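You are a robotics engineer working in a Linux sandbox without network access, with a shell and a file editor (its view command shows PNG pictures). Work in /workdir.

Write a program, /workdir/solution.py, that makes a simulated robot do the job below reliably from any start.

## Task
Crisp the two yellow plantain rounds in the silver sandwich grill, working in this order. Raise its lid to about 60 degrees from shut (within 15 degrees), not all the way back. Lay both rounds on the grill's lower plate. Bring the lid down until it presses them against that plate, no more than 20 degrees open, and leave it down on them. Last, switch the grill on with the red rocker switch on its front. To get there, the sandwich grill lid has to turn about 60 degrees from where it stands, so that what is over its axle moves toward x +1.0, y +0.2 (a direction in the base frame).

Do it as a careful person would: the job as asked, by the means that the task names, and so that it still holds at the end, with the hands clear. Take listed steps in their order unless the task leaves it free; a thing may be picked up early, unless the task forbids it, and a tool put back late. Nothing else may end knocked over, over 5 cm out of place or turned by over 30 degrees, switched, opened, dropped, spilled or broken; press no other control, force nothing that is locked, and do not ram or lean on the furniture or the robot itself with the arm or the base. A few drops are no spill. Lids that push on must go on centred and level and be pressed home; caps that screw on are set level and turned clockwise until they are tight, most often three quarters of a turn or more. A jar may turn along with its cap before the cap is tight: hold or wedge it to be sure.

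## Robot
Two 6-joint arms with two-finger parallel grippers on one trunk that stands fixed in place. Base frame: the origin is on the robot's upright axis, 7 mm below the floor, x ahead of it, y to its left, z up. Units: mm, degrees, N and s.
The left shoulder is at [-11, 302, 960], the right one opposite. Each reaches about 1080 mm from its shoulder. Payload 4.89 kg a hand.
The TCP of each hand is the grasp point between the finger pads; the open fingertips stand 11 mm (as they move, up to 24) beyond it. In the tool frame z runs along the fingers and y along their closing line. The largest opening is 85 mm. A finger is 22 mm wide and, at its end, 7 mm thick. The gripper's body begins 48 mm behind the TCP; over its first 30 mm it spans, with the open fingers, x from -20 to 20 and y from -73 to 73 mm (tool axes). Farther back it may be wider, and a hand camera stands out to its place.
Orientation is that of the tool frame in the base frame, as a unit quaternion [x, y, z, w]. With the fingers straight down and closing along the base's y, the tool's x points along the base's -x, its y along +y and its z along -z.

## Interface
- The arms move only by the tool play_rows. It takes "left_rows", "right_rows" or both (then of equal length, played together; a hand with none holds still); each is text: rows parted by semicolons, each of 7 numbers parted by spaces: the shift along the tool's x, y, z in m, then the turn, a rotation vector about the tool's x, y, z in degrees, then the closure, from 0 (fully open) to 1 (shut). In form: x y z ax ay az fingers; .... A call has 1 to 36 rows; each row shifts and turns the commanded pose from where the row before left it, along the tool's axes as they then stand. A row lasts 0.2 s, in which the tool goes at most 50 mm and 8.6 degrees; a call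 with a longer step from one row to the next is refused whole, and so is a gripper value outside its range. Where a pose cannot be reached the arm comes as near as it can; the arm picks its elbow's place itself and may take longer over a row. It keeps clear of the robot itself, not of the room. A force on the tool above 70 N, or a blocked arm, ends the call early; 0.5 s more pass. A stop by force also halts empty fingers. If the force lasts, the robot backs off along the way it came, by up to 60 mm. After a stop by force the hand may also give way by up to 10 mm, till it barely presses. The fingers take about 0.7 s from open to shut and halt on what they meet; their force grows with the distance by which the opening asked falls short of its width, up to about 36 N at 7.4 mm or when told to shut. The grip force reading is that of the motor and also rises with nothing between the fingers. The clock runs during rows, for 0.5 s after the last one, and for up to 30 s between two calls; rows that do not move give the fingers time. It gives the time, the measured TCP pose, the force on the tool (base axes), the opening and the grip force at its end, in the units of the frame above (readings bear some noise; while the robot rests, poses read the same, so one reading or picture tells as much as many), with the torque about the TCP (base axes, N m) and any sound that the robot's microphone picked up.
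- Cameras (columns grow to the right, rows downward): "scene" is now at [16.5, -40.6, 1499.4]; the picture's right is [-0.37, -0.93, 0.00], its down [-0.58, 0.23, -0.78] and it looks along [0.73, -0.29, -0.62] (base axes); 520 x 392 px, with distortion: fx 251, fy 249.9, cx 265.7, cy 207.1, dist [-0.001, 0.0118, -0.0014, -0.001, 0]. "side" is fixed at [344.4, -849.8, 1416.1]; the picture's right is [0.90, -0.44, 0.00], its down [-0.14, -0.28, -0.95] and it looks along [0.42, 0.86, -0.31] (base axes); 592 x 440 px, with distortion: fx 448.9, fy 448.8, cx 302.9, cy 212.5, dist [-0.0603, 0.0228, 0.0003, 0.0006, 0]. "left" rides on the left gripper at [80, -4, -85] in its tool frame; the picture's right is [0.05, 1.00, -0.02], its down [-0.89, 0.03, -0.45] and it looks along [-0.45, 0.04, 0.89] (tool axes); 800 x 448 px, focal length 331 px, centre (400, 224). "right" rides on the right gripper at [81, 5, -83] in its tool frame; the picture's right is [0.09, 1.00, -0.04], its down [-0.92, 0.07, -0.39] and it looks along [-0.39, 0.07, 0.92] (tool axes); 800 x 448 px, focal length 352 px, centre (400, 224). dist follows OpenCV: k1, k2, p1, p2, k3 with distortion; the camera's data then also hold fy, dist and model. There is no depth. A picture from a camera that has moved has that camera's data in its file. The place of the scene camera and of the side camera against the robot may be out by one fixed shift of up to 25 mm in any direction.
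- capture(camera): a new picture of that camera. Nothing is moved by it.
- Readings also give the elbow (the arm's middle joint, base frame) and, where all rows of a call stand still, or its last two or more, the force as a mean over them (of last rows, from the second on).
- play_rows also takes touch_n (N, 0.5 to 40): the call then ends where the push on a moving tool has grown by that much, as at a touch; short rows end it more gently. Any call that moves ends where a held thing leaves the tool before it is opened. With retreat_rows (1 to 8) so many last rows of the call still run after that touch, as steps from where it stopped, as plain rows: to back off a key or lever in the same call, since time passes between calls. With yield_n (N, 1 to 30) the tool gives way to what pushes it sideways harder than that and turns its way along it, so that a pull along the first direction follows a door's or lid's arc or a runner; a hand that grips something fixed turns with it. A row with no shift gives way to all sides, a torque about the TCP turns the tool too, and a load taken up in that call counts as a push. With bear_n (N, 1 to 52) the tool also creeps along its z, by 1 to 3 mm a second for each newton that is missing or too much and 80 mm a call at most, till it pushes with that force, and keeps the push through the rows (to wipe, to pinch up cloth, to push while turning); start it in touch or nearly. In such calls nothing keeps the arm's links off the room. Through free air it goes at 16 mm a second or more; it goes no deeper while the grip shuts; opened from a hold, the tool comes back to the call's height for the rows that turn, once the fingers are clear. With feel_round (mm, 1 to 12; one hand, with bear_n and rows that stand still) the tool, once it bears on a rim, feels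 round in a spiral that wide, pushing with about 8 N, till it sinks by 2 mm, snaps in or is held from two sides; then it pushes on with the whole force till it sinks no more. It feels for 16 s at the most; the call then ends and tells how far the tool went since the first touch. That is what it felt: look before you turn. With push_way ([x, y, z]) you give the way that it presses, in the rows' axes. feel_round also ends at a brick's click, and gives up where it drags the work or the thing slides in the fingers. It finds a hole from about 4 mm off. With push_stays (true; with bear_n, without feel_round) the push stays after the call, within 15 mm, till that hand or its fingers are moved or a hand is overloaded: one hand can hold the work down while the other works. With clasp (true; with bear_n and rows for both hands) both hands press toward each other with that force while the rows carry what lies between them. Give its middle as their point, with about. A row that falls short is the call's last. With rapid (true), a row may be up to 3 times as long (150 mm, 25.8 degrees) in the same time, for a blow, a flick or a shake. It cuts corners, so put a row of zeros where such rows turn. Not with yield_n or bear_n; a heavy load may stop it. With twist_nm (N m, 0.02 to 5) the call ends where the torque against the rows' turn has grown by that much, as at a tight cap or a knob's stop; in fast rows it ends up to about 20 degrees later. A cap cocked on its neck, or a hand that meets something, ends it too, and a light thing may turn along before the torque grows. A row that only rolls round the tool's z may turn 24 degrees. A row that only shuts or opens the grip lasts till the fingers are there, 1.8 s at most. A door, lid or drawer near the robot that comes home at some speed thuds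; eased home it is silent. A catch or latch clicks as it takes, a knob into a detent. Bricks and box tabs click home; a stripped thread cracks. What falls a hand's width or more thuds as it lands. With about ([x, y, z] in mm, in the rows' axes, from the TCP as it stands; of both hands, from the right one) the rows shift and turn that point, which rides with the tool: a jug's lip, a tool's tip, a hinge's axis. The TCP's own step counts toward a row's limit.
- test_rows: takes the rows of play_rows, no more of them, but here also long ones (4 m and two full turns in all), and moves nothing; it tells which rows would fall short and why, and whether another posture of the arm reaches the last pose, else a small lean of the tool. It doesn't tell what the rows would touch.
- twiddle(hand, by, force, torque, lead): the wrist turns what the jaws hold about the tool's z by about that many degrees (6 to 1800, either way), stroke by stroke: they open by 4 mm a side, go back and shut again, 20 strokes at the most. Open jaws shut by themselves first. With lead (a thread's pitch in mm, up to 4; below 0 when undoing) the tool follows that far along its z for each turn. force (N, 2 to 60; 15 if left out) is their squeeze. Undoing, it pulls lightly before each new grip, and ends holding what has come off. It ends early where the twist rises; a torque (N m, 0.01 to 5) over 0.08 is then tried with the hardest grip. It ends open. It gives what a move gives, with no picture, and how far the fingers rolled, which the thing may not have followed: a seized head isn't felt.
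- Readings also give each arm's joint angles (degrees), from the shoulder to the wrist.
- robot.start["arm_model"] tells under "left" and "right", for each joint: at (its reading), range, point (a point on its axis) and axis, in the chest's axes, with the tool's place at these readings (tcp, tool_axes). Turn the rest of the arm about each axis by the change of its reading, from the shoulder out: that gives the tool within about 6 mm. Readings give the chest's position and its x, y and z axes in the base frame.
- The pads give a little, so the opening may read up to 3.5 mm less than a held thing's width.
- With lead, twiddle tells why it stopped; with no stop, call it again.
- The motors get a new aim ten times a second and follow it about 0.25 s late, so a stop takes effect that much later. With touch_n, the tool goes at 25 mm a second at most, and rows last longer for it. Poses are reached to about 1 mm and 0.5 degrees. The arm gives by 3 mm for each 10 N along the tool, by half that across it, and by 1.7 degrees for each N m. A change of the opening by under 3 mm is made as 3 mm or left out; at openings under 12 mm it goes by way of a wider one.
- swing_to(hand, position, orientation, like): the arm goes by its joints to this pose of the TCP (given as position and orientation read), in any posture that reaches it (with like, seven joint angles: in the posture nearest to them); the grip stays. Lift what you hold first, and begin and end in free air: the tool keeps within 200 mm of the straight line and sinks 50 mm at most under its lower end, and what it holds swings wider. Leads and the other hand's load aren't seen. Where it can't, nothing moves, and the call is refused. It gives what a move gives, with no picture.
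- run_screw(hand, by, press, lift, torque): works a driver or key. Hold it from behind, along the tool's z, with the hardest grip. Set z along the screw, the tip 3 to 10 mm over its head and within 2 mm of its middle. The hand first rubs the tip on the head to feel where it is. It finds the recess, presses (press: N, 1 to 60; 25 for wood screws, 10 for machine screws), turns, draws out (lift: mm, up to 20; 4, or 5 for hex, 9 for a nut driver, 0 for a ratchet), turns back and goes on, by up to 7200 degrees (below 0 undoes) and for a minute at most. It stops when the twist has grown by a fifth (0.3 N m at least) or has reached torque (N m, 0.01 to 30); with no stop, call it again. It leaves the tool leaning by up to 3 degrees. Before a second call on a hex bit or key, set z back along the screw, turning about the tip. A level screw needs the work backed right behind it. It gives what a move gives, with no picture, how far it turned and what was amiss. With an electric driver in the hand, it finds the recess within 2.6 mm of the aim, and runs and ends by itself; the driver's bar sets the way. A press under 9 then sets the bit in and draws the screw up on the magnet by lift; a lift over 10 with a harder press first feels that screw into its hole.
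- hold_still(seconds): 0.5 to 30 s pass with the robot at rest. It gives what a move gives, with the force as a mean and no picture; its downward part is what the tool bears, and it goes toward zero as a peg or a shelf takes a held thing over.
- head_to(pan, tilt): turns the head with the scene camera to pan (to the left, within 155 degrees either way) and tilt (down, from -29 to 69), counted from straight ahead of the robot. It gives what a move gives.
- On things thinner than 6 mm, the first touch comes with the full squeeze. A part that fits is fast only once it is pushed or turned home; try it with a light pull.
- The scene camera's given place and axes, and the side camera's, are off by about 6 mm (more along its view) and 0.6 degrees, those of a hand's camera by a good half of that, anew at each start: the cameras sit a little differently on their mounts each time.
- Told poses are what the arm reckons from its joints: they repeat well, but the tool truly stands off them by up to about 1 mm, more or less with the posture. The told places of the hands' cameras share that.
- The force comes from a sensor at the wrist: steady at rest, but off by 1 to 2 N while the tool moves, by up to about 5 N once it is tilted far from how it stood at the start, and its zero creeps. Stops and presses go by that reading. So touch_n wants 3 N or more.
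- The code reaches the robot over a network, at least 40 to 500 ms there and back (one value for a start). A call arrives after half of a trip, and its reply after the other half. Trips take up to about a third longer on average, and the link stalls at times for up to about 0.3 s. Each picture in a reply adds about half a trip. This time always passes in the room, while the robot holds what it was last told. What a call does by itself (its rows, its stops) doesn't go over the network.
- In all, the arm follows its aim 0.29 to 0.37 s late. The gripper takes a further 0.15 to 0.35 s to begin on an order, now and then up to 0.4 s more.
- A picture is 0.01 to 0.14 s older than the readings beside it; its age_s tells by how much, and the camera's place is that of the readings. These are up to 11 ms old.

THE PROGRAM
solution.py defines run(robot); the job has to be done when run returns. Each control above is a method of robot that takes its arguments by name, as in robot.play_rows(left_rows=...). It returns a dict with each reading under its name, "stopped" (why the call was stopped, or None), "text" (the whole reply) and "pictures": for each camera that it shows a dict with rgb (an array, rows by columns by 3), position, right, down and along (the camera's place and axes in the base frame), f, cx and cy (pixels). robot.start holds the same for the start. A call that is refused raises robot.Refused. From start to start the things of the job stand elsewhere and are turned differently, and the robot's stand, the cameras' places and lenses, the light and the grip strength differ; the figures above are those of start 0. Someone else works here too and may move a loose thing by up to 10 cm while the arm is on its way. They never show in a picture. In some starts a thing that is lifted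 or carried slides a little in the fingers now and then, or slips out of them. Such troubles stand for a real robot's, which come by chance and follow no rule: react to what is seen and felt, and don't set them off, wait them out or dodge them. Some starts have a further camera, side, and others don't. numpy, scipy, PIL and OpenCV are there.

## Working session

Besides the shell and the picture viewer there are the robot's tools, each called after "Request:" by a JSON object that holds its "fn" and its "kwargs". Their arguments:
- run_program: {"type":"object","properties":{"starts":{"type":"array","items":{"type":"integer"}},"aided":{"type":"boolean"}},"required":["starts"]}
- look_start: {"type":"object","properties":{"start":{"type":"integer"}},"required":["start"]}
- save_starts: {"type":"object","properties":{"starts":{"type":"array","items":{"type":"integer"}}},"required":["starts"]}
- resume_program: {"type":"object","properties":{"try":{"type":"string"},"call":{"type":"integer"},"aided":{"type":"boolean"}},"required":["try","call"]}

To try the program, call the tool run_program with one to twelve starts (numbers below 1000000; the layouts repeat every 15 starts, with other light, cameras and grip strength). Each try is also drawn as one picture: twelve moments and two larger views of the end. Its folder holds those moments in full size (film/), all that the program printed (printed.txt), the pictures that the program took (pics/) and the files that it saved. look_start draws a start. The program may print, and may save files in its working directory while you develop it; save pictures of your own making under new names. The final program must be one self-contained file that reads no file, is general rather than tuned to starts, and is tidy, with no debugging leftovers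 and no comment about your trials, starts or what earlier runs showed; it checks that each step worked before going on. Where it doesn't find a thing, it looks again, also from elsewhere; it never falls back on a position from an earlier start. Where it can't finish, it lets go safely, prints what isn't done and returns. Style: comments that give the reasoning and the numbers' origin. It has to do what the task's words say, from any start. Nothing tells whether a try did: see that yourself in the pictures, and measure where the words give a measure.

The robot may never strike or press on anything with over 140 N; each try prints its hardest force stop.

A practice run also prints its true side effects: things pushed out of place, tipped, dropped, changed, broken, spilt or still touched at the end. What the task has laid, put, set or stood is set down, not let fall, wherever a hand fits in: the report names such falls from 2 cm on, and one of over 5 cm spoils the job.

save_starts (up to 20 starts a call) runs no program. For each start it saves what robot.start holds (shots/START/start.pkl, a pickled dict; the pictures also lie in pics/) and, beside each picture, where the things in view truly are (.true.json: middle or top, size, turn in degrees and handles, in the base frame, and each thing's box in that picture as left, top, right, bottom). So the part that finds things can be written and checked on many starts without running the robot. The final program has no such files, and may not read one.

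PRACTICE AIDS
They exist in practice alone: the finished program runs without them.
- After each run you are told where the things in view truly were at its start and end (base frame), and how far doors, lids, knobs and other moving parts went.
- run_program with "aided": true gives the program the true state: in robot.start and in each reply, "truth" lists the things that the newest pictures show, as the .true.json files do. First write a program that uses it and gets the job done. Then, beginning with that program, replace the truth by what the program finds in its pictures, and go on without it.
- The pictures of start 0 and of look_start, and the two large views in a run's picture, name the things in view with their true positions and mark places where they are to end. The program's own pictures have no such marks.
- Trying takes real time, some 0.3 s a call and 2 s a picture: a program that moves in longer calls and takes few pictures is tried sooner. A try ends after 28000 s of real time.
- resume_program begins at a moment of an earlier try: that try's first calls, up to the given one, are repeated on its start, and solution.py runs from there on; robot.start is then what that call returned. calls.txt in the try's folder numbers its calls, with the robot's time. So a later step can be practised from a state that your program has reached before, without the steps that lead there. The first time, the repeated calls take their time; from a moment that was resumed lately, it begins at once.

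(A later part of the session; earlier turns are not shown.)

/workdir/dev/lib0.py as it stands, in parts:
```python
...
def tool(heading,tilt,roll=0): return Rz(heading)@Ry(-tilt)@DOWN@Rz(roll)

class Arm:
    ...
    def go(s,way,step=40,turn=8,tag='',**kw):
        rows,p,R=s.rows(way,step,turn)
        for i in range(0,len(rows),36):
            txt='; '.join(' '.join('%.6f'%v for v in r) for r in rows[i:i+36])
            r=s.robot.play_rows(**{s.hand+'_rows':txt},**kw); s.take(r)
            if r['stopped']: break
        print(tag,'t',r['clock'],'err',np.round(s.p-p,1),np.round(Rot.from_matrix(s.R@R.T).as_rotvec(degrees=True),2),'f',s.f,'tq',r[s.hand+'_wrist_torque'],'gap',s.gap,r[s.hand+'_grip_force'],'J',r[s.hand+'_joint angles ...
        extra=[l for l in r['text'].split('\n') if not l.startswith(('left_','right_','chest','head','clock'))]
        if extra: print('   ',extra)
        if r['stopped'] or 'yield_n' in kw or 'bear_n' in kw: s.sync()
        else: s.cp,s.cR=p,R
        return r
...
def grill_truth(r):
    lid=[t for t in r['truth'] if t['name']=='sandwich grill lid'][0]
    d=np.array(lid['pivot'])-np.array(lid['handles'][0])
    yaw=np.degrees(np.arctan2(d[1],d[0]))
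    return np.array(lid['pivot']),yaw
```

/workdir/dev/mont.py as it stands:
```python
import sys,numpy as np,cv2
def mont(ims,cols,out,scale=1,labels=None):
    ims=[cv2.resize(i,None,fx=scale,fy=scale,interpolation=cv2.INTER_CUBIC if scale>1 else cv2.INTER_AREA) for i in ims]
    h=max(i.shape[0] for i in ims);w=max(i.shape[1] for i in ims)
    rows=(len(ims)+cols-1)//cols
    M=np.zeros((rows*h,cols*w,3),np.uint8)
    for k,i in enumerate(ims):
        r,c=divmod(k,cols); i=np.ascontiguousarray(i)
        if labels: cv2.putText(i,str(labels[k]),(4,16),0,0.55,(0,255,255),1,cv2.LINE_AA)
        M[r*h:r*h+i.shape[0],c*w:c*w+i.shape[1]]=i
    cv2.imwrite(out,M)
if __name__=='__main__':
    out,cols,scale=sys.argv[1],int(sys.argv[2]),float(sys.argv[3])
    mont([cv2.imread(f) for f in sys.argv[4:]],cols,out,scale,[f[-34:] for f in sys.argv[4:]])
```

View /workdir/pics/m.png

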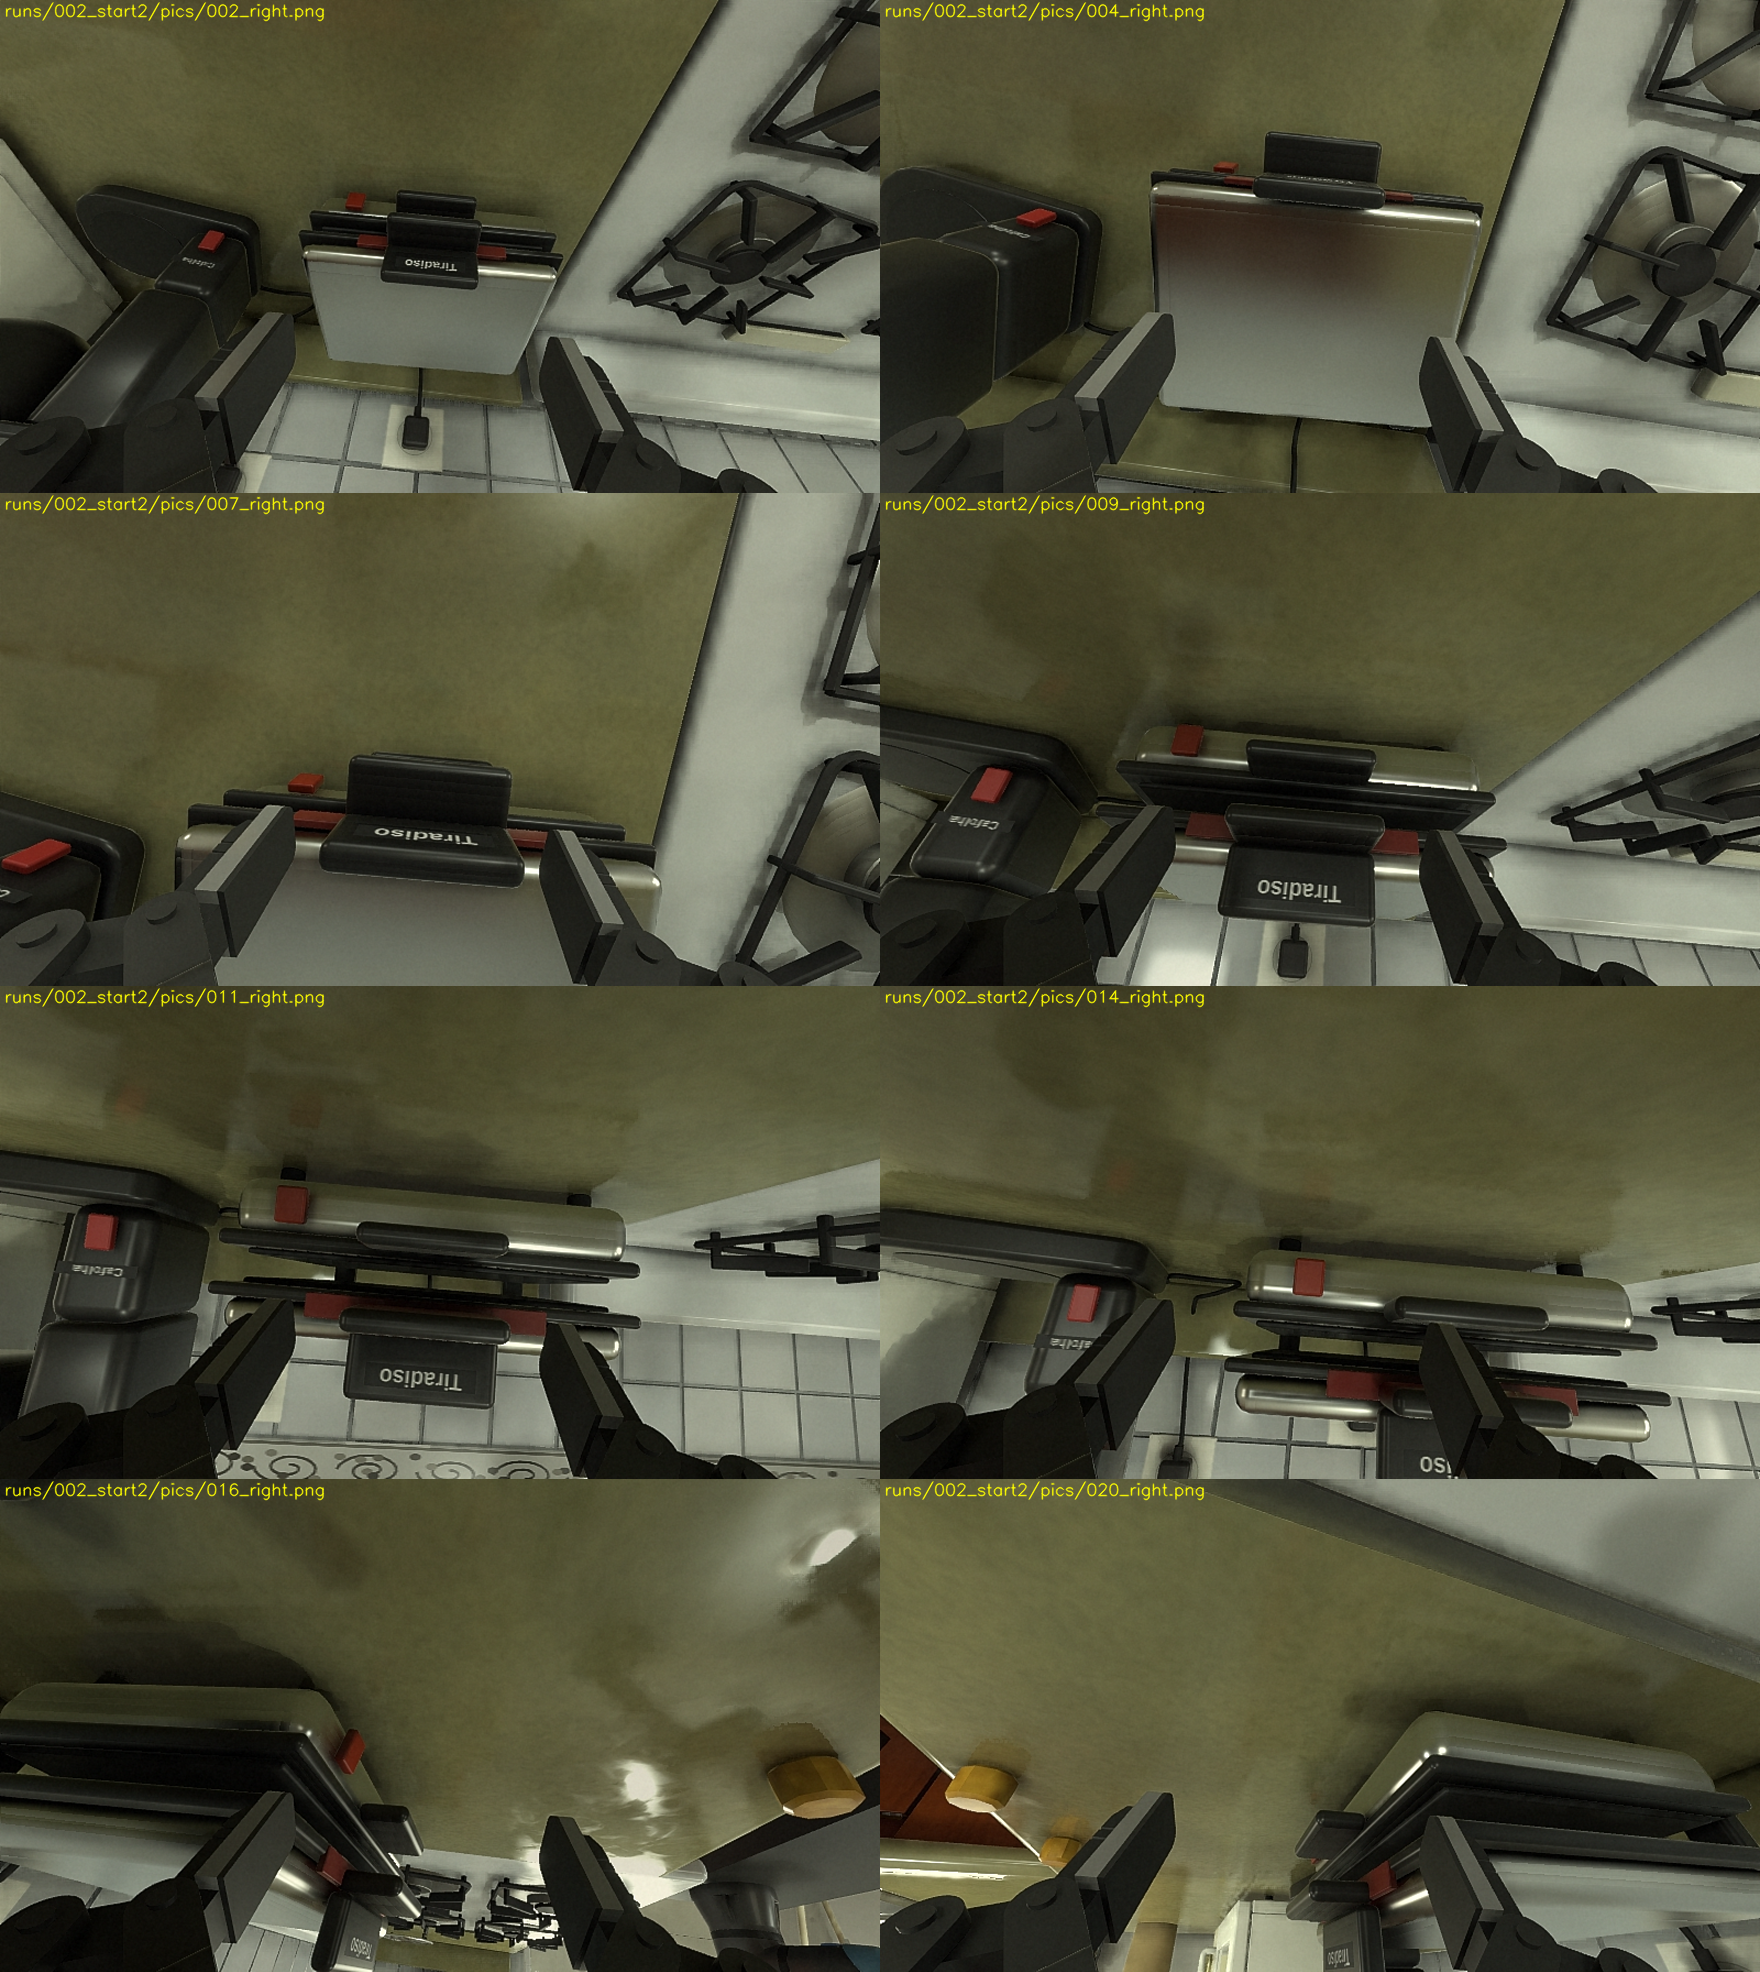

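```bash
cd /workdir; cat > dev/cam.py <<'E'
import json,numpy as np,cv2
from scipy.spatial.transform import Rotation as Rot
def load(png):
    c=json.load(open(png[:-4]+'.json')); c['rgb']=cv2.imread(png)[:,:,::-1].copy()
    for k in('position','right','down','along'): c[k]=np.array(c[k],float)
    return c
def axes(c): return np.array([c['right'],c['down'],c['along']])
def K(c): return np.array([[c['f'],0,c['cx']],[0,c.get('fy',c['f']),c['cy']],[0,0,1.]])
def proj(c,P):
    q=(np.atleast_2d(P)-c['position'])@axes(c).T
    return cv2.projectPoints(q,np.zeros(3),np.zeros(3),K(c),np.array(c.get('dist',[0]*5),float))[0][:,0]
def ray(c,uv):
    n=cv2.undistortPoints(np.array(uv,float).reshape(-1,1,2),K(c),np.array(c.get('dist',[0]*5),float))[:,0]
    d=np.c_[n,np.ones(len(n))]@axes(c); return d/np.linalg.norm(d,axis=1,keepdims=True)
def tri(obs):
    A=np.zeros((3,3));b=np.zeros(3)
    for c,uv in obs:
        d=ray(c,uv)[0];M=np.eye(3)-np.outer(d,d);A+=M;b+=M@c['position']
    p=np.linalg.solve(A,b); return p,[np.round(proj(c,p)[0]-uv,1).tolist() for c,uv in obs]
def Rz(a): return Rot.from_euler('z',a,degrees=True).as_matrix()
def Ry(a): return Rot.from_euler('y',a,degrees=True).as_matrix()
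E
cat > dev/t1.py <<'E'
from cam import *
ids=['002','004','007','009','011','014','016','020']
C={i:load(f'../runs/002_start2/pics/{i}_right.png') for i in ids}
P=np.array([946,-124,985.]);G=Rz(6.35)
def o(x,y):
    k=int(y//493)*2+int(x//880); return C[ids[k]],np.array([(x%880)/1.1,(y%493)/1.1])
pts={'switch':[(355,201),(1226,166),(306,781),(1187,741),(292,1205),(1310,1278),(352,1752)],
'handle front R':[(1267,133),(351,758),(1228,808),(341,1320),(1393,1402)],
'handle front L':[(1381,143),(511,771),(1384,820),(510,1333),(1572,1415)],
'plate top R':[(382,281),(1220,913),(344,1397),(320,868)],
'plate top L':[(477,289),(1375,924),(494,1408),(524,884)],
'strip R bot':[(358,236),(1190,813),(306,1293),(1327,1371)],
'strip R top':[(357,247),(1186,836),(304,1315),(1326,1395)],
'strip L bot':[(506,248),(1418,831),(546,1313),(1576,1390)],
'strip L top':[(506,260),(1419,855),(1579,1414)],
'low tab R':[(398,193),(1248,745),(357,1232),(1397,1307)],
'low tab L':[(475,199),(1375,756),(509,1245),(1549,1319)],
'lid rim R':[(299,235),(189,808),(209,1287),(1225,1363),(1152,172)],
'lid rim L':[(561,257),(656,848),(640,1323),(1670,1398),(1482,205)],
'base rim R':[(310,215),(225,794),(220,1236),(1234,1308),(1118,766)],
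'base rim L':[(555,236),(624,828),(640,1271),(1656,1343),(1495,798)],
'lid back R':[(329,358),(1160,404)],
}
for k,v in pts.items():
    p,e=tri([o(*x) for x in v]); print(k,np.round(G.T@(p-P),1),e)
for i in ids: print(i,np.round(G.T@(C[i]['position']-P)),C[i]['f'])
E
cd dev; python3 t1.py; grep -h -o '{"name": "sandwich grill",[^}]*}' ../shots/*/pics/*.true.json | head -3
```

```text
switch [-212.4  -82.2  -41.7] [[0.8, -1.5], [0.3, -1.9], [-1.4, 1.2], [-0.3, -0.5], [-1.0, -0.9], [1.5, 0.5], [-5.1, 1.2]]
handle front R [-242.2  -39.1   15.4] [[-0.2, -1.4], [-0.9, 2.0], [-1.9, 3.1], [-1.6, -3.4], [4.8, -0.3]]
handle front L [-243.1   41.1   14.9] [[-0.1, -1.4], [-0.4, 1.7], [-0.7, 3.1], [-1.0, -2.9], [3.3, -0.1]]
plate top R [-208.8  -38.1   60.5] [[-0.2, -2.0], [-0.2, 4.4], [2.3, -2.5], [-2.8, 0.9]]
plate top L [-208.8   42.1   59.8] [[0.7, -2.1], [-1.2, 4.2], [-1.7, -2.8], [3.0, 1.7]]
strip R bot [-206.7  -69.     7.4] [[0.6, -0.4], [-1.1, 2.5], [-0.7, -1.5], [0.5, -0.3]]
strip R top [-204.2  -68.4   20. ] [[-0.4, -0.4], [-0.8, 1.6], [0.7, -1.4], [0.7, 0.2]]
strip L bot [-207.7   70.5    6.7] [[-0.7, -0.4], [-0.2, 2.5], [0.5, -1.7], [1.3, 0.0]]
strip L top [-204.3   71.3   19.1] [[0.5, -0.6], [0.1, 0.8], [-1.4, -0.4]]
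low tab R [-235.5  -37.1  -27.1] [[-0.6, -0.2], [-1.3, 2.1], [0.4, -2.0], [2.3, -0.1]]
low tab L [-237.3   38.8  -26.9] [[0.8, -0.3], [-0.1, 1.4], [-2.1, -1.9], [1.0, 0.7]]
lid rim R [-205.6 -124.4    9. ] [[0.5, -2.7], [-2.9, 3.4], [0.1, -1.1], [1.7, 2.1], [-0.9, 0.1]]
lid rim L [-205.7  125.5    8.2] [[0.8, -1.5], [-0.6, 3.7], [-1.6, -1.5], [0.7, 2.0], [0.8, -1.2]]
base rim R [-205.  -124.   -21.3] [[0.4, -1.7], [-2.3, 2.0], [-0.1, -1.7], [2.1, 1.3], [-1.3, 0.9]]
base rim L [-206.   125.1  -22. ] [[0.2, -1.3], [0.5, 1.7], [-1.7, -1.1], [2.4, 1.0], [-0.5, 0.8]]
lid back R [ -16.7 -115.7   32.1] [[0.3, -0.1], [-0.5, 0.1]]
002 [-425.    1.  249.] 312.1
004 [-239.    1.  268.] 312.1
007 [-277.    1.  183.] 312.1
009 [-411.    1.   76.] 312.1
011 [-409.    2.   -4.] 312.1
014 [-409.  -84.   -6.] 312.1
016 [-296. -241.   54.] 312.1
020 [-292.  241.   55.] 312.1
```

View /workdir/runs/002_start2/film.png

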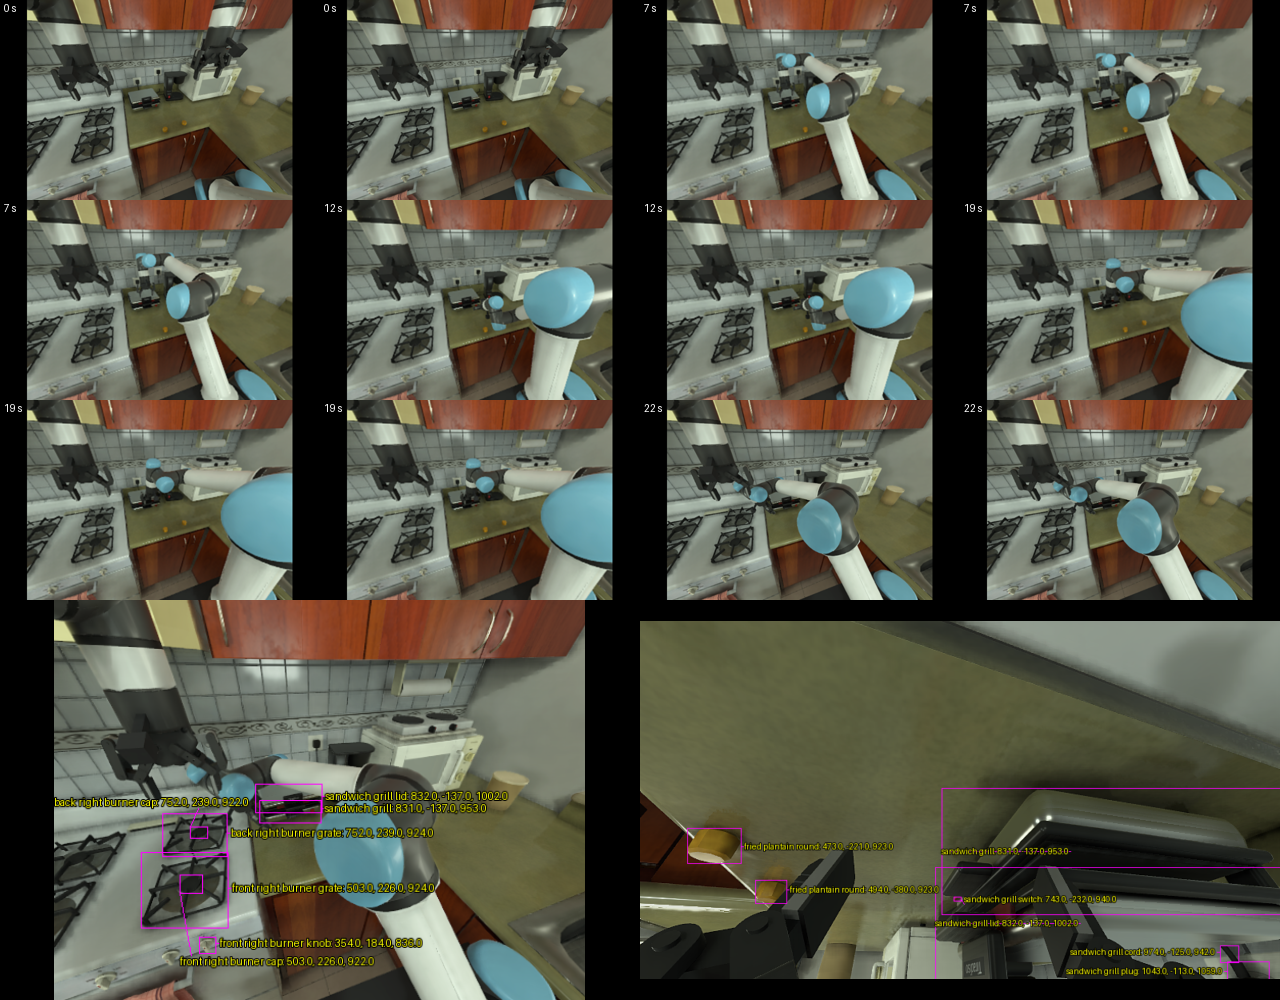

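```bash
cd /workdir; sed -i "s/if r\['stopped'\] or 'yield_n'/if r['stopped'] or 'out of reach' in r['text'] or 'yield_n'/; s/('left_','right_','chest'/('left_','right_','right joints allow','chest'/" dev/lib0.py; cat dev/lib0.py > solution.py; cat >> solution.py <<'E'
def run(robot):
    P,yaw=grill_truth(robot.start); G=Rz(yaw)
    a=Arm(robot,'right')
    def g(*v): return P+G@np.array(v,float)
    def state(cam='right'):
        c=robot.capture(camera=cam)
        for t in c['truth']:
            if t['name'] in('sandwich grill lid','sandwich grill'): print('      ',{k:v for k,v in t.items() if k in('name','now','pivot','centre','size','yaw','tilt')})
    def fork(ang,tilt,gap,depth,slack):
        # lower finger's inner face 'slack' under the tab's front lower edge, tip 'depth' past it
        e=P+G@Ry(ang)@np.array([-243,0,9.])
        R=tool(yaw,tilt,-90)
        up=G@np.array([np.cos(np.radians(tilt)),0,np.sin(np.radians(tilt))])
        return e+up*(gap/2-slack)+R[:,2]*(depth-22.5),R
    a.grip=1-30/85
    a.go([(g(-330,0,150),tool(yaw,40,-90)),fork(0,60,30,-30,6)],tag='pre');state()
    a.go([fork(0,60,30,8,6)],step=5,touch_n=5,tag='in');state();state('side')
    for ang in (3,6,10,20,30):
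        a.go([fork(ang,60,30,8+ang*0.3,0)],step=6,tag=ang)
    state()
    a.go([fork(30,60,30,17,8)],step=4,tag='slack');robot.hold_still(seconds=1);state()
    for ang in (40,50,60):
        a.go([fork(b,90-b,30,17,0) for b in (ang-5,ang)],step=6,tag=ang)
    state()
    a.go([fork(60,30,30,17,8)],step=4,tag='slack');robot.hold_still(seconds=1);state();state('side')
    a.go([fork(60,30,30,-30,8)],step=10,tag='out');state()
    a.grip=0
    for k,(p,R) in enumerate([(g(-300,0,240),tool(yaw,20)),(g(-200,0,90),tool(yaw,15)),(g(-250,0,40),tool(yaw,40)),(g(-220,-100,80),tool(yaw+30,20))]):
        a.go([(p,R)],tag=k);state()
    state('side')
E
```

```text
(no output)
```

Request:
{"fn": "run_program", "kwargs": {"starts": [3], "aided": true}}

```text
start 3: the program ran to its end; ended at 58 s after 33 calls; force stops 0; side effects: none; picture: runs/003_start3/film.png
truly, at the start (base frame, mm): sandwich grill lid middle [830.0, -136.0, 1011.0], turned to -0.0 degrees (shut 0.0, open 100.0); fried plantain round middle [597.0, -528.0, 933.0], turned 54.0 degrees; fried plantain round middle [611.0, -155.0, 933.0], turned 99.0 degrees; sandwich grill switch middle [744.0, -234.0, 950.0], turned to -7.0 degrees (shut -7.0, open 7.0); front right burner grate middle [490.0, 216.0, 933.0], turned -83.0 degrees; front right burner cap middle [490.0, 216.0, 932.0], turned -83.0 degrees
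truly, at the end (base frame, mm): sandwich grill lid middle [830.0, -136.0, 1011.0], turned to -0.0 degrees (shut 0.0, open 100.0); fried plantain round middle [597.0, -528.0, 933.0], turned 54.0 degrees; fried plantain round middle [611.0, -155.0, 933.0], turned 99.0 degrees; sandwich grill switch middle [745.0, -234.0, 950.0], turned to -7.0 degrees (shut -7.0, open 7.0); coffee maker switch middle [824.0, -384.0, 972.0], turned to -7.0 degrees (shut -7.0, open 7.0); sandwich grill middle [828.0, -136.0, 962.0], turned -82.0 degrees; coffee maker middle [885.0, -457.0, 1043.0], turned -4.0 degrees; coffee maker lid middle [885.0, -455.0, 1172.0], turned to -0.0 degrees (shut 0.0, open 100.0); sandwich grill cord middle [971.0, -119.0, 952.0]; coffee maker cord middle [1012.0, -330.0, 980.0]; sandwich grill plug middle [1040.0, -105.0, 1068.0], turned -86.0 degrees; coffee maker plug middle [1056.0, -329.0, 1150.0], turned -86.0 degrees; front right burner grate middle [490.0, 216.0, 933.0], turned -83.0 degrees; front right burner cap middle [490.0, 216.0, 932.0], turned -83.0 degrees
truly, parts that move: sandwich grill lid turns from 0 (shut) to 100 (open) degrees: -0 at the start, -0 to 59.7 on the way, -0 at the end; sandwich grill switch turns from -7 (shut) to 7 (open) degrees: -7 at the start, -7 to -7 on the way, -7 at the end; coffee maker switch turns from -7 (shut) to 7 (open) degrees: -7 at the start, -7 to -7 on the way, -7 at the end; coffee maker lid turns from 0 (shut) to 100 (open) degrees: -0 at the start, -0 to -0 on the way, -0 at the end
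 hand): the arm was blocked (hand on something outside); the commanded pose is now the measured one']
       {'name': 'sandwich grill lid', 'centre': [830.0, -136.0, 1011.0], 'pivot': [944.0, -119.0, 995.0], 'now': -0.0}
       {'name': 'sandwich grill', 'centre': [828.0, -136.0, 962.0], 'size': [256.0, 253.0, 85.0], 'yaw': -82.0, 'tilt': 0}
0 t 47.7 err [ 0.2 -0.7  0.2] [ 0.19 -0.31  0.03] f [-0.8 -2.  -0.2] tq [0.3, -0.09, 0.11] gap 85.3 0.1 J [12.1, 8.3, 0.0, 74.8, 103.3, 91.2, 3.6] stop None []
    ['hardest press of base, trunk or arm so far: 70 N', 'stops so far: 1']
       {'name': 'sandwich grill lid', 'centre': [830.0, -136.0, 1011.0], 'pivot': [944.0, -119.0, 995.0], 'now': -0.0}
       {'name': 'sandwich grill', 'centre': [828.0, -136.0, 962.0], 'size': [256.0, 253.0, 85.0], 'yaw': -82.0, 'tilt': 0}
1 t 50.6 err [ 0.2 -0.4 -0.2] [ 0.07 -0.09  0.07] f [-1.  -1.5 -0.6] tq [0.22, -0.16, 0.06] gap 85.3 0.1 J [11.4, 24.8, 0.0, 72.9, 112.9, 90.7, 2.9] stop None []
    ['hardest press of base, trunk or arm so far: 70 N', 'stops so far: 1']
       {'name': 'sandwich grill lid', 'centre': [830.0, -136.0, 1011.0], 'pivot': [944.0, -119.0, 995.0], 'now': -0.0}
       {'name': 'sandwich grill', 'centre': [828.0, -136.0, 962.0], 'size': [256.0, 253.0, 85.0], 'yaw': -82.0, 'tilt': 0}
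2 t 53.3 err [-0.2 -0.8  0.8] [-0.13  0.1   0.12] f [-1.7 -3.2 -0.4] tq [0.39, -0.23, 0.31] gap 85.3 0.1 J [12.3, 15.9, 0.0, 106.7, 162.5, 92.6, 2.9] stop None []
    ['hardest press of base, trunk or arm so far: 70 N', 'stops so far: 1']
       {'name': 'sandwich grill lid', 'centre': [830.0, -136.0, 1011.0], 'pivot': [944.0, -119.0, 995.0], 'now': -0.0}
       {'name': 'sandwich grill', 'centre': [828.0, -136.0, 962.0], 'size': [256.0, 253.0, 85.0], 'yaw': -82.0, 'tilt': 0}
3 t 56.2 err [0.  0.2 0.2] [0.33 0.11 0.1 ] f [-0.6 -0.9 -0.6] tq [0.15, -0.1, 0.04] gap 85.3 0.1 J [-1.5, 18.4, 0.0, 84.5, 118.5, 77.1, -38.0] stop None []
    ['hardest press of base, trunk or arm so far: 70 N', 'stops so far: 1']
       {'name': 'sandwich grill lid', 'centre': [830.0, -136.0, 1011.0], 'pivot': [944.0, -119.0, 995.0], 'now': -0.0}
       {'name': 'sandwich grill', 'centre': [828.0, -136.0, 962.0], 'size': [256.0, 253.0, 85.0], 'yaw': -82.0, 'tilt': 0}
       {'name': 'sandwich grill lid', 'centre': [830.0, -136.0, 1011.0], 'pivot': [944.0, -119.0, 995.0], 'now': -0.0}
       {'name': 'sandwich grill', 'centre': [828.0, -136.0, 962.0], 'size': [256.0, 253.0, 85.0], 'yaw': -82.0, 'tilt': 0}
```

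```bash
cd /workdir; head -42 runs/003_start3/printed.txt | grep -v "'sandwich grill'," | cut -c1-260; ls runs/003_start3/pics/*.png
```

```text
pre t 4.4 err [ 0.4 -0.2 -0.2] [-0.2   0.27  0.15] f [-3.  -3.9 -0.2] tq [0.31, -0.23, 0.47] gap 30.4 0.0 J [13.1, 17.2, 0.0, 120.9, 197.8, 94.1, -87.7] stop None []
       {'name': 'sandwich grill lid', 'centre': [830.0, -136.0, 1011.0], 'pivot': [944.0, -119.0, 995.0], 'now': -0.0}
in t 7.8 err [ 0.  -0.3 -0. ] [-0.12  0.28  0.01] f [-4.2 -4.1  0.9] tq [0.27, -0.16, 0.35] gap 30.4 0.0 J [12.8, 22.7, 0.0, 116.6, 199.0, 93.9, -87.8] stop None []
       {'name': 'sandwich grill lid', 'centre': [830.0, -136.0, 1011.0], 'pivot': [944.0, -119.0, 995.0], 'now': -0.0}
       {'name': 'sandwich grill lid', 'centre': [830.0, -136.0, 1011.0], 'pivot': [944.0, -119.0, 995.0], 'now': -0.0}
3 t 11.9 err [-0.8 -0.3 -1.3] [0.11 0.   0.14] f [-5.3 -3.6 -2.2] tq [0.33, -0.17, 0.41] gap 30.4 0.0 J [12.6, 21.3, 0.0, 115.5, 196.7, 93.6, -87.8] stop None []
6 t 13.7 err [-0.8 -0.5 -1.5] [0.1  0.23 0.13] f [-6.9 -5.1 -4.1] tq [0.35, -0.26, 0.51] gap 30.7 1.2 J [12.6, 20.2, 0.0, 114.6, 194.5, 93.6, -87.8] stop None []
10 t 15.4 err [-0.9 -0.6 -1.9] [-0.01  0.11  0.16] f [-6.5 -4.6 -4.1] tq [0.39, -0.29, 0.54] gap 30.4 1.3 J [12.6, 19.0, 0.0, 113.2, 192.0, 93.5, -87.8] stop None []
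20 t 17.9 err [ 0.1 -0.3 -1.2] [0.11 0.   0.14] f [-4.6 -2.1 -3.6] tq [0.26, -0.26, 0.4] gap 30.4 1.8 J [12.4, 17.2, 0.0, 108.5, 185.6, 93.4, -87.9] stop None []
30 t 20.7 err [-0.2 -0.8 -1.1] [-0.01  0.11  0.16] f [-4.7 -3.8 -3. ] tq [0.28, -0.14, 0.4] gap 30.4 1.8 J [12.2, 17.0, 0.0, 102.5, 179.3, 93.3, -88.0] stop None []
       {'name': 'sandwich grill lid', 'centre': [853.0, -132.0, 1066.0], 'pivot': [944.0, -119.0, 995.0], 'now': 29.8}
slack t 23.2 err [ 0.2 -0.3 -0.3] [ 0.12 -0.14  0.13] f [-3.1 -4.2 -0.4] tq [0.33, -0.1, 0.51] gap 30.4 0.7 J [12.3, 17.0, 0.0, 103.5, 180.6, 93.3, -87.9] stop None []
       {'name': 'sandwich grill lid', 'centre': [851.0, -133.0, 1063.0], 'pivot': [944.0, -119.0, 995.0], 'now': 28.0}
40 t 28.8 err [ 0.1 -0.6 -1.5] [-0.01  0.28 -0.03] f [-3.5 -3.8 -4. ] tq [0.42, -0.31, 0.39] gap 30.4 1.3 J [12.0, 17.5, 0.0, 89.3, 156.5, 92.9, -87.6] stop None []
50 t 31.6 err [ 0.3 -0.4 -0.8] [-0.06  0.22 -0.09] f [-3.1 -3.4 -2.4] tq [0.34, -0.13, 0.28] gap 30.4 1.2 J [11.6, 22.6, 0.0, 71.9, 134.3, 92.2, -87.3] stop None []
60 t 34.5 err [-0.7 -0.5 -1.3] [-0.1  -0.01 -0.06] f [-3.8 -2.  -2.1] tq [0.35, -0.23, 0.16] gap 30.4 1.1 J [11.3, 32.2, 0.0, 48.8, 111.1, 91.6, -87.3] stop None []
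       {'name': 'sandwich grill lid', 'centre': [900.0, -126.0, 1102.0], 'pivot': [944.0, -119.0, 995.0], 'now': 59.7}
slack t 36.8 err [-0.1 -0.1 -0.8] [-0.09 -0.17 -0.07] f [-1.1 -2.  -0.1] tq [0.26, -0.14, 0.17] gap 30.4 0.0 J [11.4, 31.0, 0.0, 51.3, 112.5, 91.7, -87.3] stop None []
       {'name': 'sandwich grill lid', 'centre': [897.0, -126.0, 1101.0], 'pivot': [944.0, -119.0, 995.0], 'now': 58.0}
       {'name': 'sandwich grill lid', 'centre': [897.0, -126.0, 1101.0], 'pivot': [944.0, -119.0, 995.0], 'now': 58.0}
out t 43.4 err [ -6.8   1.2 -23.7] [-0.26  0.9  -0.01] f [-0.7 -1.6 -0.2] tq [0.24, -0.08, 0.14] gap 30.4 0.0 J [11.7, 27.2, 0.0, 54.0, 110.3, 91.8, -87.1] stop stopped in row 5 (right hand): the arm was blocked (hand on something outside); the commanded pose 
    ['the right wrist leant on something, up to 73 N', 'heard: thud', 'hardest press of base, trunk or arm so far: 70 N', 'stops so far: 1', 'stopped in row 5 (right hand): the arm was blocked (hand on something outside); the commanded pose is now the measured
       {'name': 'sandwich grill lid', 'centre': [830.0, -136.0, 1011.0], 'pivot': [944.0, -119.0, 995.0], 'now': -0.0}
0 t 47.7 err [ 0.2 -0.7  0.2] [ 0.19 -0.31  0.03] f [-0.8 -2.  -0.2] tq [0.3, -0.09, 0.11] gap 85.3 0.1 J [12.1, 8.3, 0.0, 74.8, 103.3, 91.2, 3.6] stop None []
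    ['hardest press of base, trunk or arm so far: 70 N', 'stops so far: 1']
       {'name': 'sandwich grill lid', 'centre': [830.0, -136.0, 1011.0], 'pivot': [944.0, -119.0, 995.0], 'now': -0.0}
1 t 50.6 err [ 0.2 -0.4 -0.2] [ 0.07 -0.09  0.07] f [-1.  -1.5 -0.6] tq [0.22, -0.16, 0.06] gap 85.3 0.1 J [11.4, 24.8, 0.0, 72.9, 112.9, 90.7, 2.9] stop None []
    ['hardest press of base, trunk or arm so far: 70 N', 'stops so far: 1']
       {'name': 'sandwich grill lid', 'centre': [830.0, -136.0, 1011.0], 'pivot': [944.0, -119.0, 995.0], 'now': -0.0}
2 t 53.3 err [-0.2 -0.8  0.8] [-0.13  0.1   0.12] f [-1.7 -3.2 -0.4] tq [0.39, -0.23, 0.31] gap 85.3 0.1 J [12.3, 15.9, 0.0, 106.7, 162.5, 92.6, 2.9] stop None []
    ['hardest press of base, trunk or arm so far: 70 N', 'stops so far: 1']
runs/003_start3/pics/000_left.png
runs/003_start3/pics/000_right.png
runs/003_start3/pics/000_scene.png
runs/003_start3/pics/000_side.png
runs/003_start3/pics/002_right.png
runs/003_start3/pics/005_right.png
runs/003_start3/pics/006_side.png
runs/003_start3/pics/014_right.png
runs/003_start3/pics/017_right.png
runs/003_start3/pics/023_right.png
runs/003_start3/pics/026_right.png
runs/003_start3/pics/027_side.png
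runs/003_start3/pics/030_right.png
runs/003_start3/pics/033_right.png
runs/003_start3/pics/035_right.png
runs/003_start3/pics/038_right.png
runs/003_start3/pics/040_right.png
runs/003_start3/pics/041_side.png
```

```bash
cd /workdir; ls runs/003_start3/film; python3 dev/mont.py pics/m.png 3 1.0 runs/003_start3/pics/{006_side,027_side}.png runs/003_start3/film/08*.png runs/003_start3/pics/{005,014,026}_right.png
```

```text
00_0s.png
01_8s.png
02_14s.png
03_14s.png
04_21s.png
05_29s.png
06_35s.png
07_40s.png
08_48s.png
09_48s.png
10_53s.png
11_58s.png
```

View /workdir/pics/m.png

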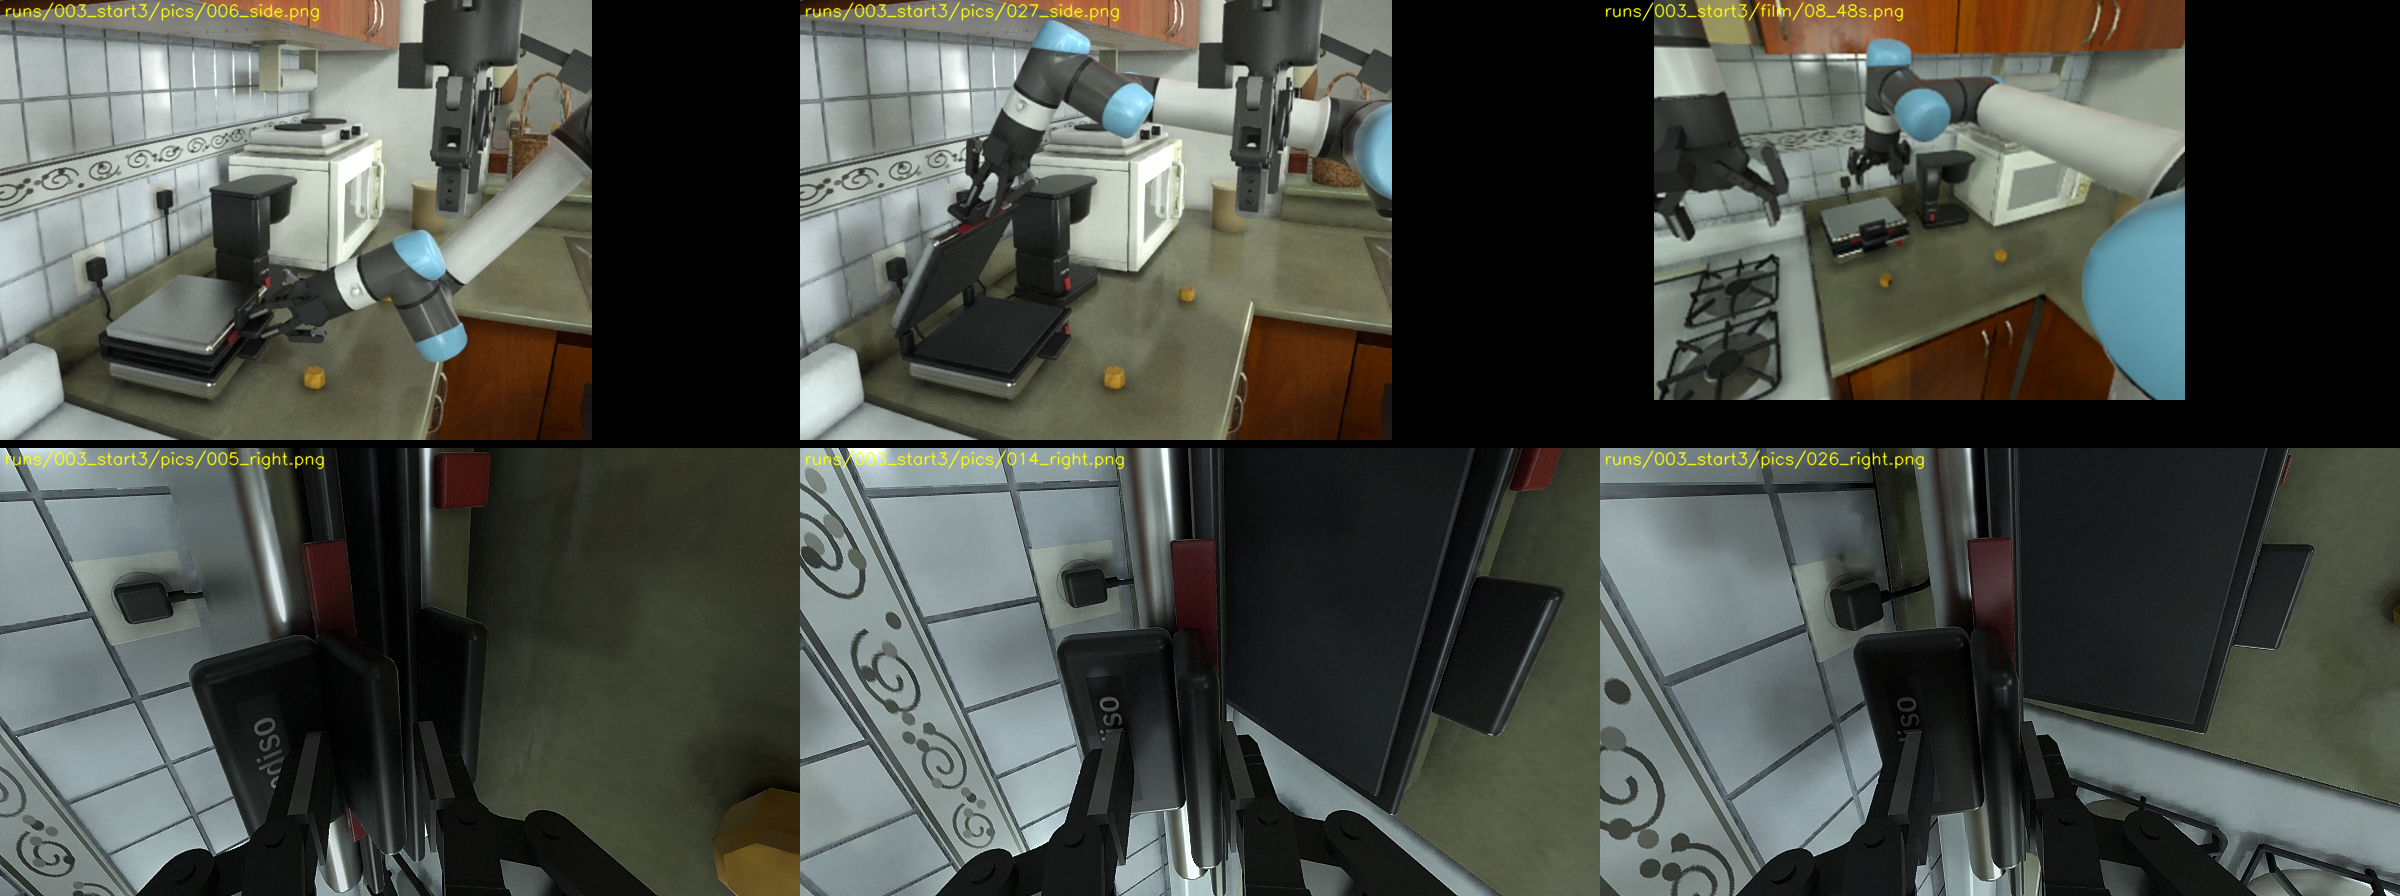

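```bash
cd /workdir/dev; cat > t2.py <<'E'
from cam import *
from mont import mont
import pickle
ims=[]
for s in range(20):
    d=pickle.load(open(f'../shots/{s}/start.pkl','rb'))
    for h in('left','right'):
        c=d['pictures'][h]; R=Rot.from_quat(d[h+'_orientation']).as_matrix(); p=np.array(d[h+'_position'])
        print(s,h,np.round(R.T@(c['position']-p),1),np.round(R.T@c['along'],2),np.round(R.T@c['right'],2),c['f'],c['cx'],c['cy'],c.get('dist'),d[h+'_finger_gap'],c['rgb'].shape)
        if s in(0,6,11) :
            S=4
            im=cv2.resize(c['rgb'][:,:,::-1],None,fx=S,fy=S,interpolation=cv2.INTER_CUBIC)
            im=(255*(im/255.)**0.7).astype(np.uint8)
            sg=-1 if h=='left' else 1
            pts=np.array([[x,sg*y,z] for x in(11,-11) for y in(42.6,49.6) for z in(11,-26)])
            uv=(proj(c,p+pts@R.T)+.5)*S
            for q in uv: cv2.circle(im,tuple(int(v) for v in q),4,(0,0,255),-1)
            m=uv.mean(0).astype(int); ims.append(im[max(0,m[1]-330):m[1]+330,m[0]-300:m[0]+300])
mont(ims,3,'../pics/m.png')
E
python3 t2.py
```

```text
0 left [ 79.3  -4.5 -84.7] [-0.45  0.04  0.89] [ 0.05  1.   -0.02] 331.4 400.0 224.0 None 85.2 (448, 800, 3)
0 right [ 79.9   5.4 -82.4] [-0.39  0.07  0.92] [ 0.09  1.   -0.04] 352.1 400.0 224.0 None 85.2 (448, 800, 3)
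1 left [ 81.4  -6.2 -83.7] [-0.48  0.03  0.88] [-0.02  1.   -0.04] 305.1 400.0 224.0 None 85.2 (448, 800, 3)
1 right [ 82.9  -5.2 -85. ] [-0.45  0.06  0.89] [-0.02  1.   -0.08] 307.7 400.0 224.0 None 85.2 (448, 800, 3)
2 left [ 85.2   5.3 -83.9] [-0.39 -0.04  0.92] [0.03 1.   0.05] 282.3 400.0 224.0 None 85.3 (448, 800, 3)
2 right [ 72.8   1.7 -79.1] [-0.39  0.02  0.92] [0.09 1.   0.02] 312.1 400.0 224.0 None 85.3 (448, 800, 3)
3 left [ 80.9  -2.1 -85.1] [-0.5   0.01  0.87] [-0.02  1.   -0.02] 324.4 400.0 224.0 None 85.3 (448, 800, 3)
3 right [ 81.1   0.8 -79.1] [-0.48  0.06  0.88] [-0.05  0.99 -0.1 ] 344.8 400.0 224.0 None 85.3 (448, 800, 3)
4 left [ 82.3  -3.4 -83.8] [-0.36 -0.03  0.93] [0.07 1.   0.06] 347.9 400.0 224.0 None 85.1 (448, 800, 3)
4 right [ 83.5   2.4 -82. ] [-0.49 -0.    0.87] [0.02 1.   0.01] 331.4 400.0 224.0 None 85.1 (448, 800, 3)
5 left [ 79.4  -6.2 -85.2] [-0.4  -0.06  0.91] [-0.07  1.    0.04] 299.4 400.0 224.0 None 85.2 (448, 800, 3)
5 right [ 73.3  -2.8 -78.8] [-0.39  0.02  0.92] [ 0.02  1.   -0.01] 295.4 400.0 224.0 None 85.2 (448, 800, 3)
6 left [ 79.7   1.8 -80.6] [-0.43 -0.    0.9 ] [0.02 1.   0.02] 304.9 400.0 224.0 None 85.2 (448, 800, 3)
6 right [ 82.2   6.1 -81.3] [-0.44 -0.05  0.89] [-0.02  1.    0.05] 344.8 400.0 224.0 None 85.2 (448, 800, 3)
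7 left [ 83.7  -0.8 -80.7] [-0.49  0.    0.87] [-0.02  1.   -0.02] 295.4 400.0 224.0 None 85.1 (448, 800, 3)
7 right [ 78.4   3.4 -78.3] [-0.39 -0.01  0.92] [0.01 1.   0.02] 342.3 400.0 224.0 None 85.1 (448, 800, 3)
8 left [ 82.4  -4.8 -85.5] [-0.35 -0.04  0.94] [-0.1   0.99  0.  ] 309.1 400.0 224.0 None 85.3 (448, 800, 3)
8 right [ 83.8  -2.5 -85.1] [-0.44 -0.03  0.9 ] [-0.11  0.99 -0.02] 301.3 400.0 224.0 None 85.3 (448, 800, 3)
9 left [ 78.1  -0.9 -79.5] [-0.37  0.04  0.93] [ 0.07  1.   -0.02] 279.2 400.0 224.0 None 85.1 (448, 800, 3)
9 right [ 78.6  -3.9 -85.1] [-0.4   0.04  0.92] [ 0.07  1.   -0.01] 287.0 400.0 224.0 None 85.1 (448, 800, 3)
10 left [ 83.7  -2.6 -84. ] [-0.41  0.06  0.91] [ 0.09  1.   -0.03] 279.8 400.0 224.0 None 85.2 (448, 800, 3)
10 right [ 80.4  -5.7 -79.6] [-0.38 -0.06  0.92] [-0.11  0.99  0.02] 281.3 400.0 224.0 None 85.2 (448, 800, 3)
11 left [ 75.3   1.3 -78.5] [-0.39 -0.03  0.92] [-0.01  1.    0.02] 306.5 400.0 224.0 None 85.1 (448, 800, 3)
11 right [ 82.2   5.  -82. ] [-0.42 -0.05  0.91] [-0.08  1.    0.01] 287.0 400.0 224.0 None 85.1 (448, 800, 3)
12 left [ 81.9   1.9 -84.8] [-0.44 -0.03  0.9 ] [0.03 1.   0.05] 294.4 400.0 224.0 None 85.3 (448, 800, 3)
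12 right [ 74.    3.3 -81.1] [-0.35  0.07  0.93] [-0.04  1.   -0.09] 297.4 400.0 224.0 None 85.3 (448, 800, 3)
13 left [ 74.4  -2.6 -80.2] [-0.41  0.01  0.91] [-0.01  1.   -0.02] 336.2 400.0 224.0 None 85.2 (448, 800, 3)
13 right [ 83.6   5.9 -83.1] [-0.37 -0.03  0.93] [0.03 1.   0.05] 338.4 400.0 224.0 None 85.2 (448, 800, 3)
14 left [ 84.6   4.1 -84.8] [-0.36  0.02  0.93] [ 0.01  1.   -0.01] 332.2 400.0 224.0 None 85.1 (448, 800, 3)
14 right [ 80.6  -5.6 -83.3] [-0.44  0.06  0.9 ] [ 0.02  1.   -0.06] 281.9 400.0 224.0 None 85.1 (448, 800, 3)
15 left [ 78.8   4.3 -78.6] [-0.38 -0.06  0.92] [-0.04  1.    0.04] 348.2 400.0 224.0 None 85.3 (448, 800, 3)
15 right [ 78.6  -1.9 -78.5] [-0.43 -0.04  0.9 ] [-0.    1.    0.04] 308.3 400.0 224.0 None 85.3 (448, 800, 3)
16 left [ 76.4  -2.9 -80.1] [-0.41 -0.06  0.91] [-0.04  1.    0.05] 328.4 400.0 224.0 None 85.2 (448, 800, 3)
16 right [ 80.7  -0.1 -80.1] [-0.5   0.03  0.86] [-0.07  0.99 -0.07] 330.0 400.0 224.0 None 85.2 (448, 800, 3)
17 left [ 82.4   1.7 -78.7] [-0.37 -0.06  0.93] [0.01 1.   0.07] 315.6 400.0 224.0 None 85.3 (448, 800, 3)
17 right [ 77.7   6.4 -80.1] [-0.4  -0.02  0.91] [0.03 1.   0.04] 279.1 400.0 224.0 None 85.3 (448, 800, 3)
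18 left [ 75.1  -4.2 -81.5] [-0.49 -0.03  0.87] [0.03 1.   0.05] 317.4 400.0 224.0 None 85.3 (448, 800, 3)
18 right [ 78.1   6.  -79.4] [-0.37  0.05  0.93] [ 0.09  1.   -0.02] 287.1 400.0 224.0 None 85.3 (448, 800, 3)
19 left [ 79.3  -6.2 -83.3] [-0.5  -0.03  0.86] [0.06 1.   0.06] 300.6 400.0 224.0 None 85.2 (448, 800, 3)
19 right [ 84.7  -6.2 -84.7] [-0.45 -0.05  0.89] [-0.04  1.    0.04] 291.4 400.0 224.0 None 85.2 (448, 800, 3)
```

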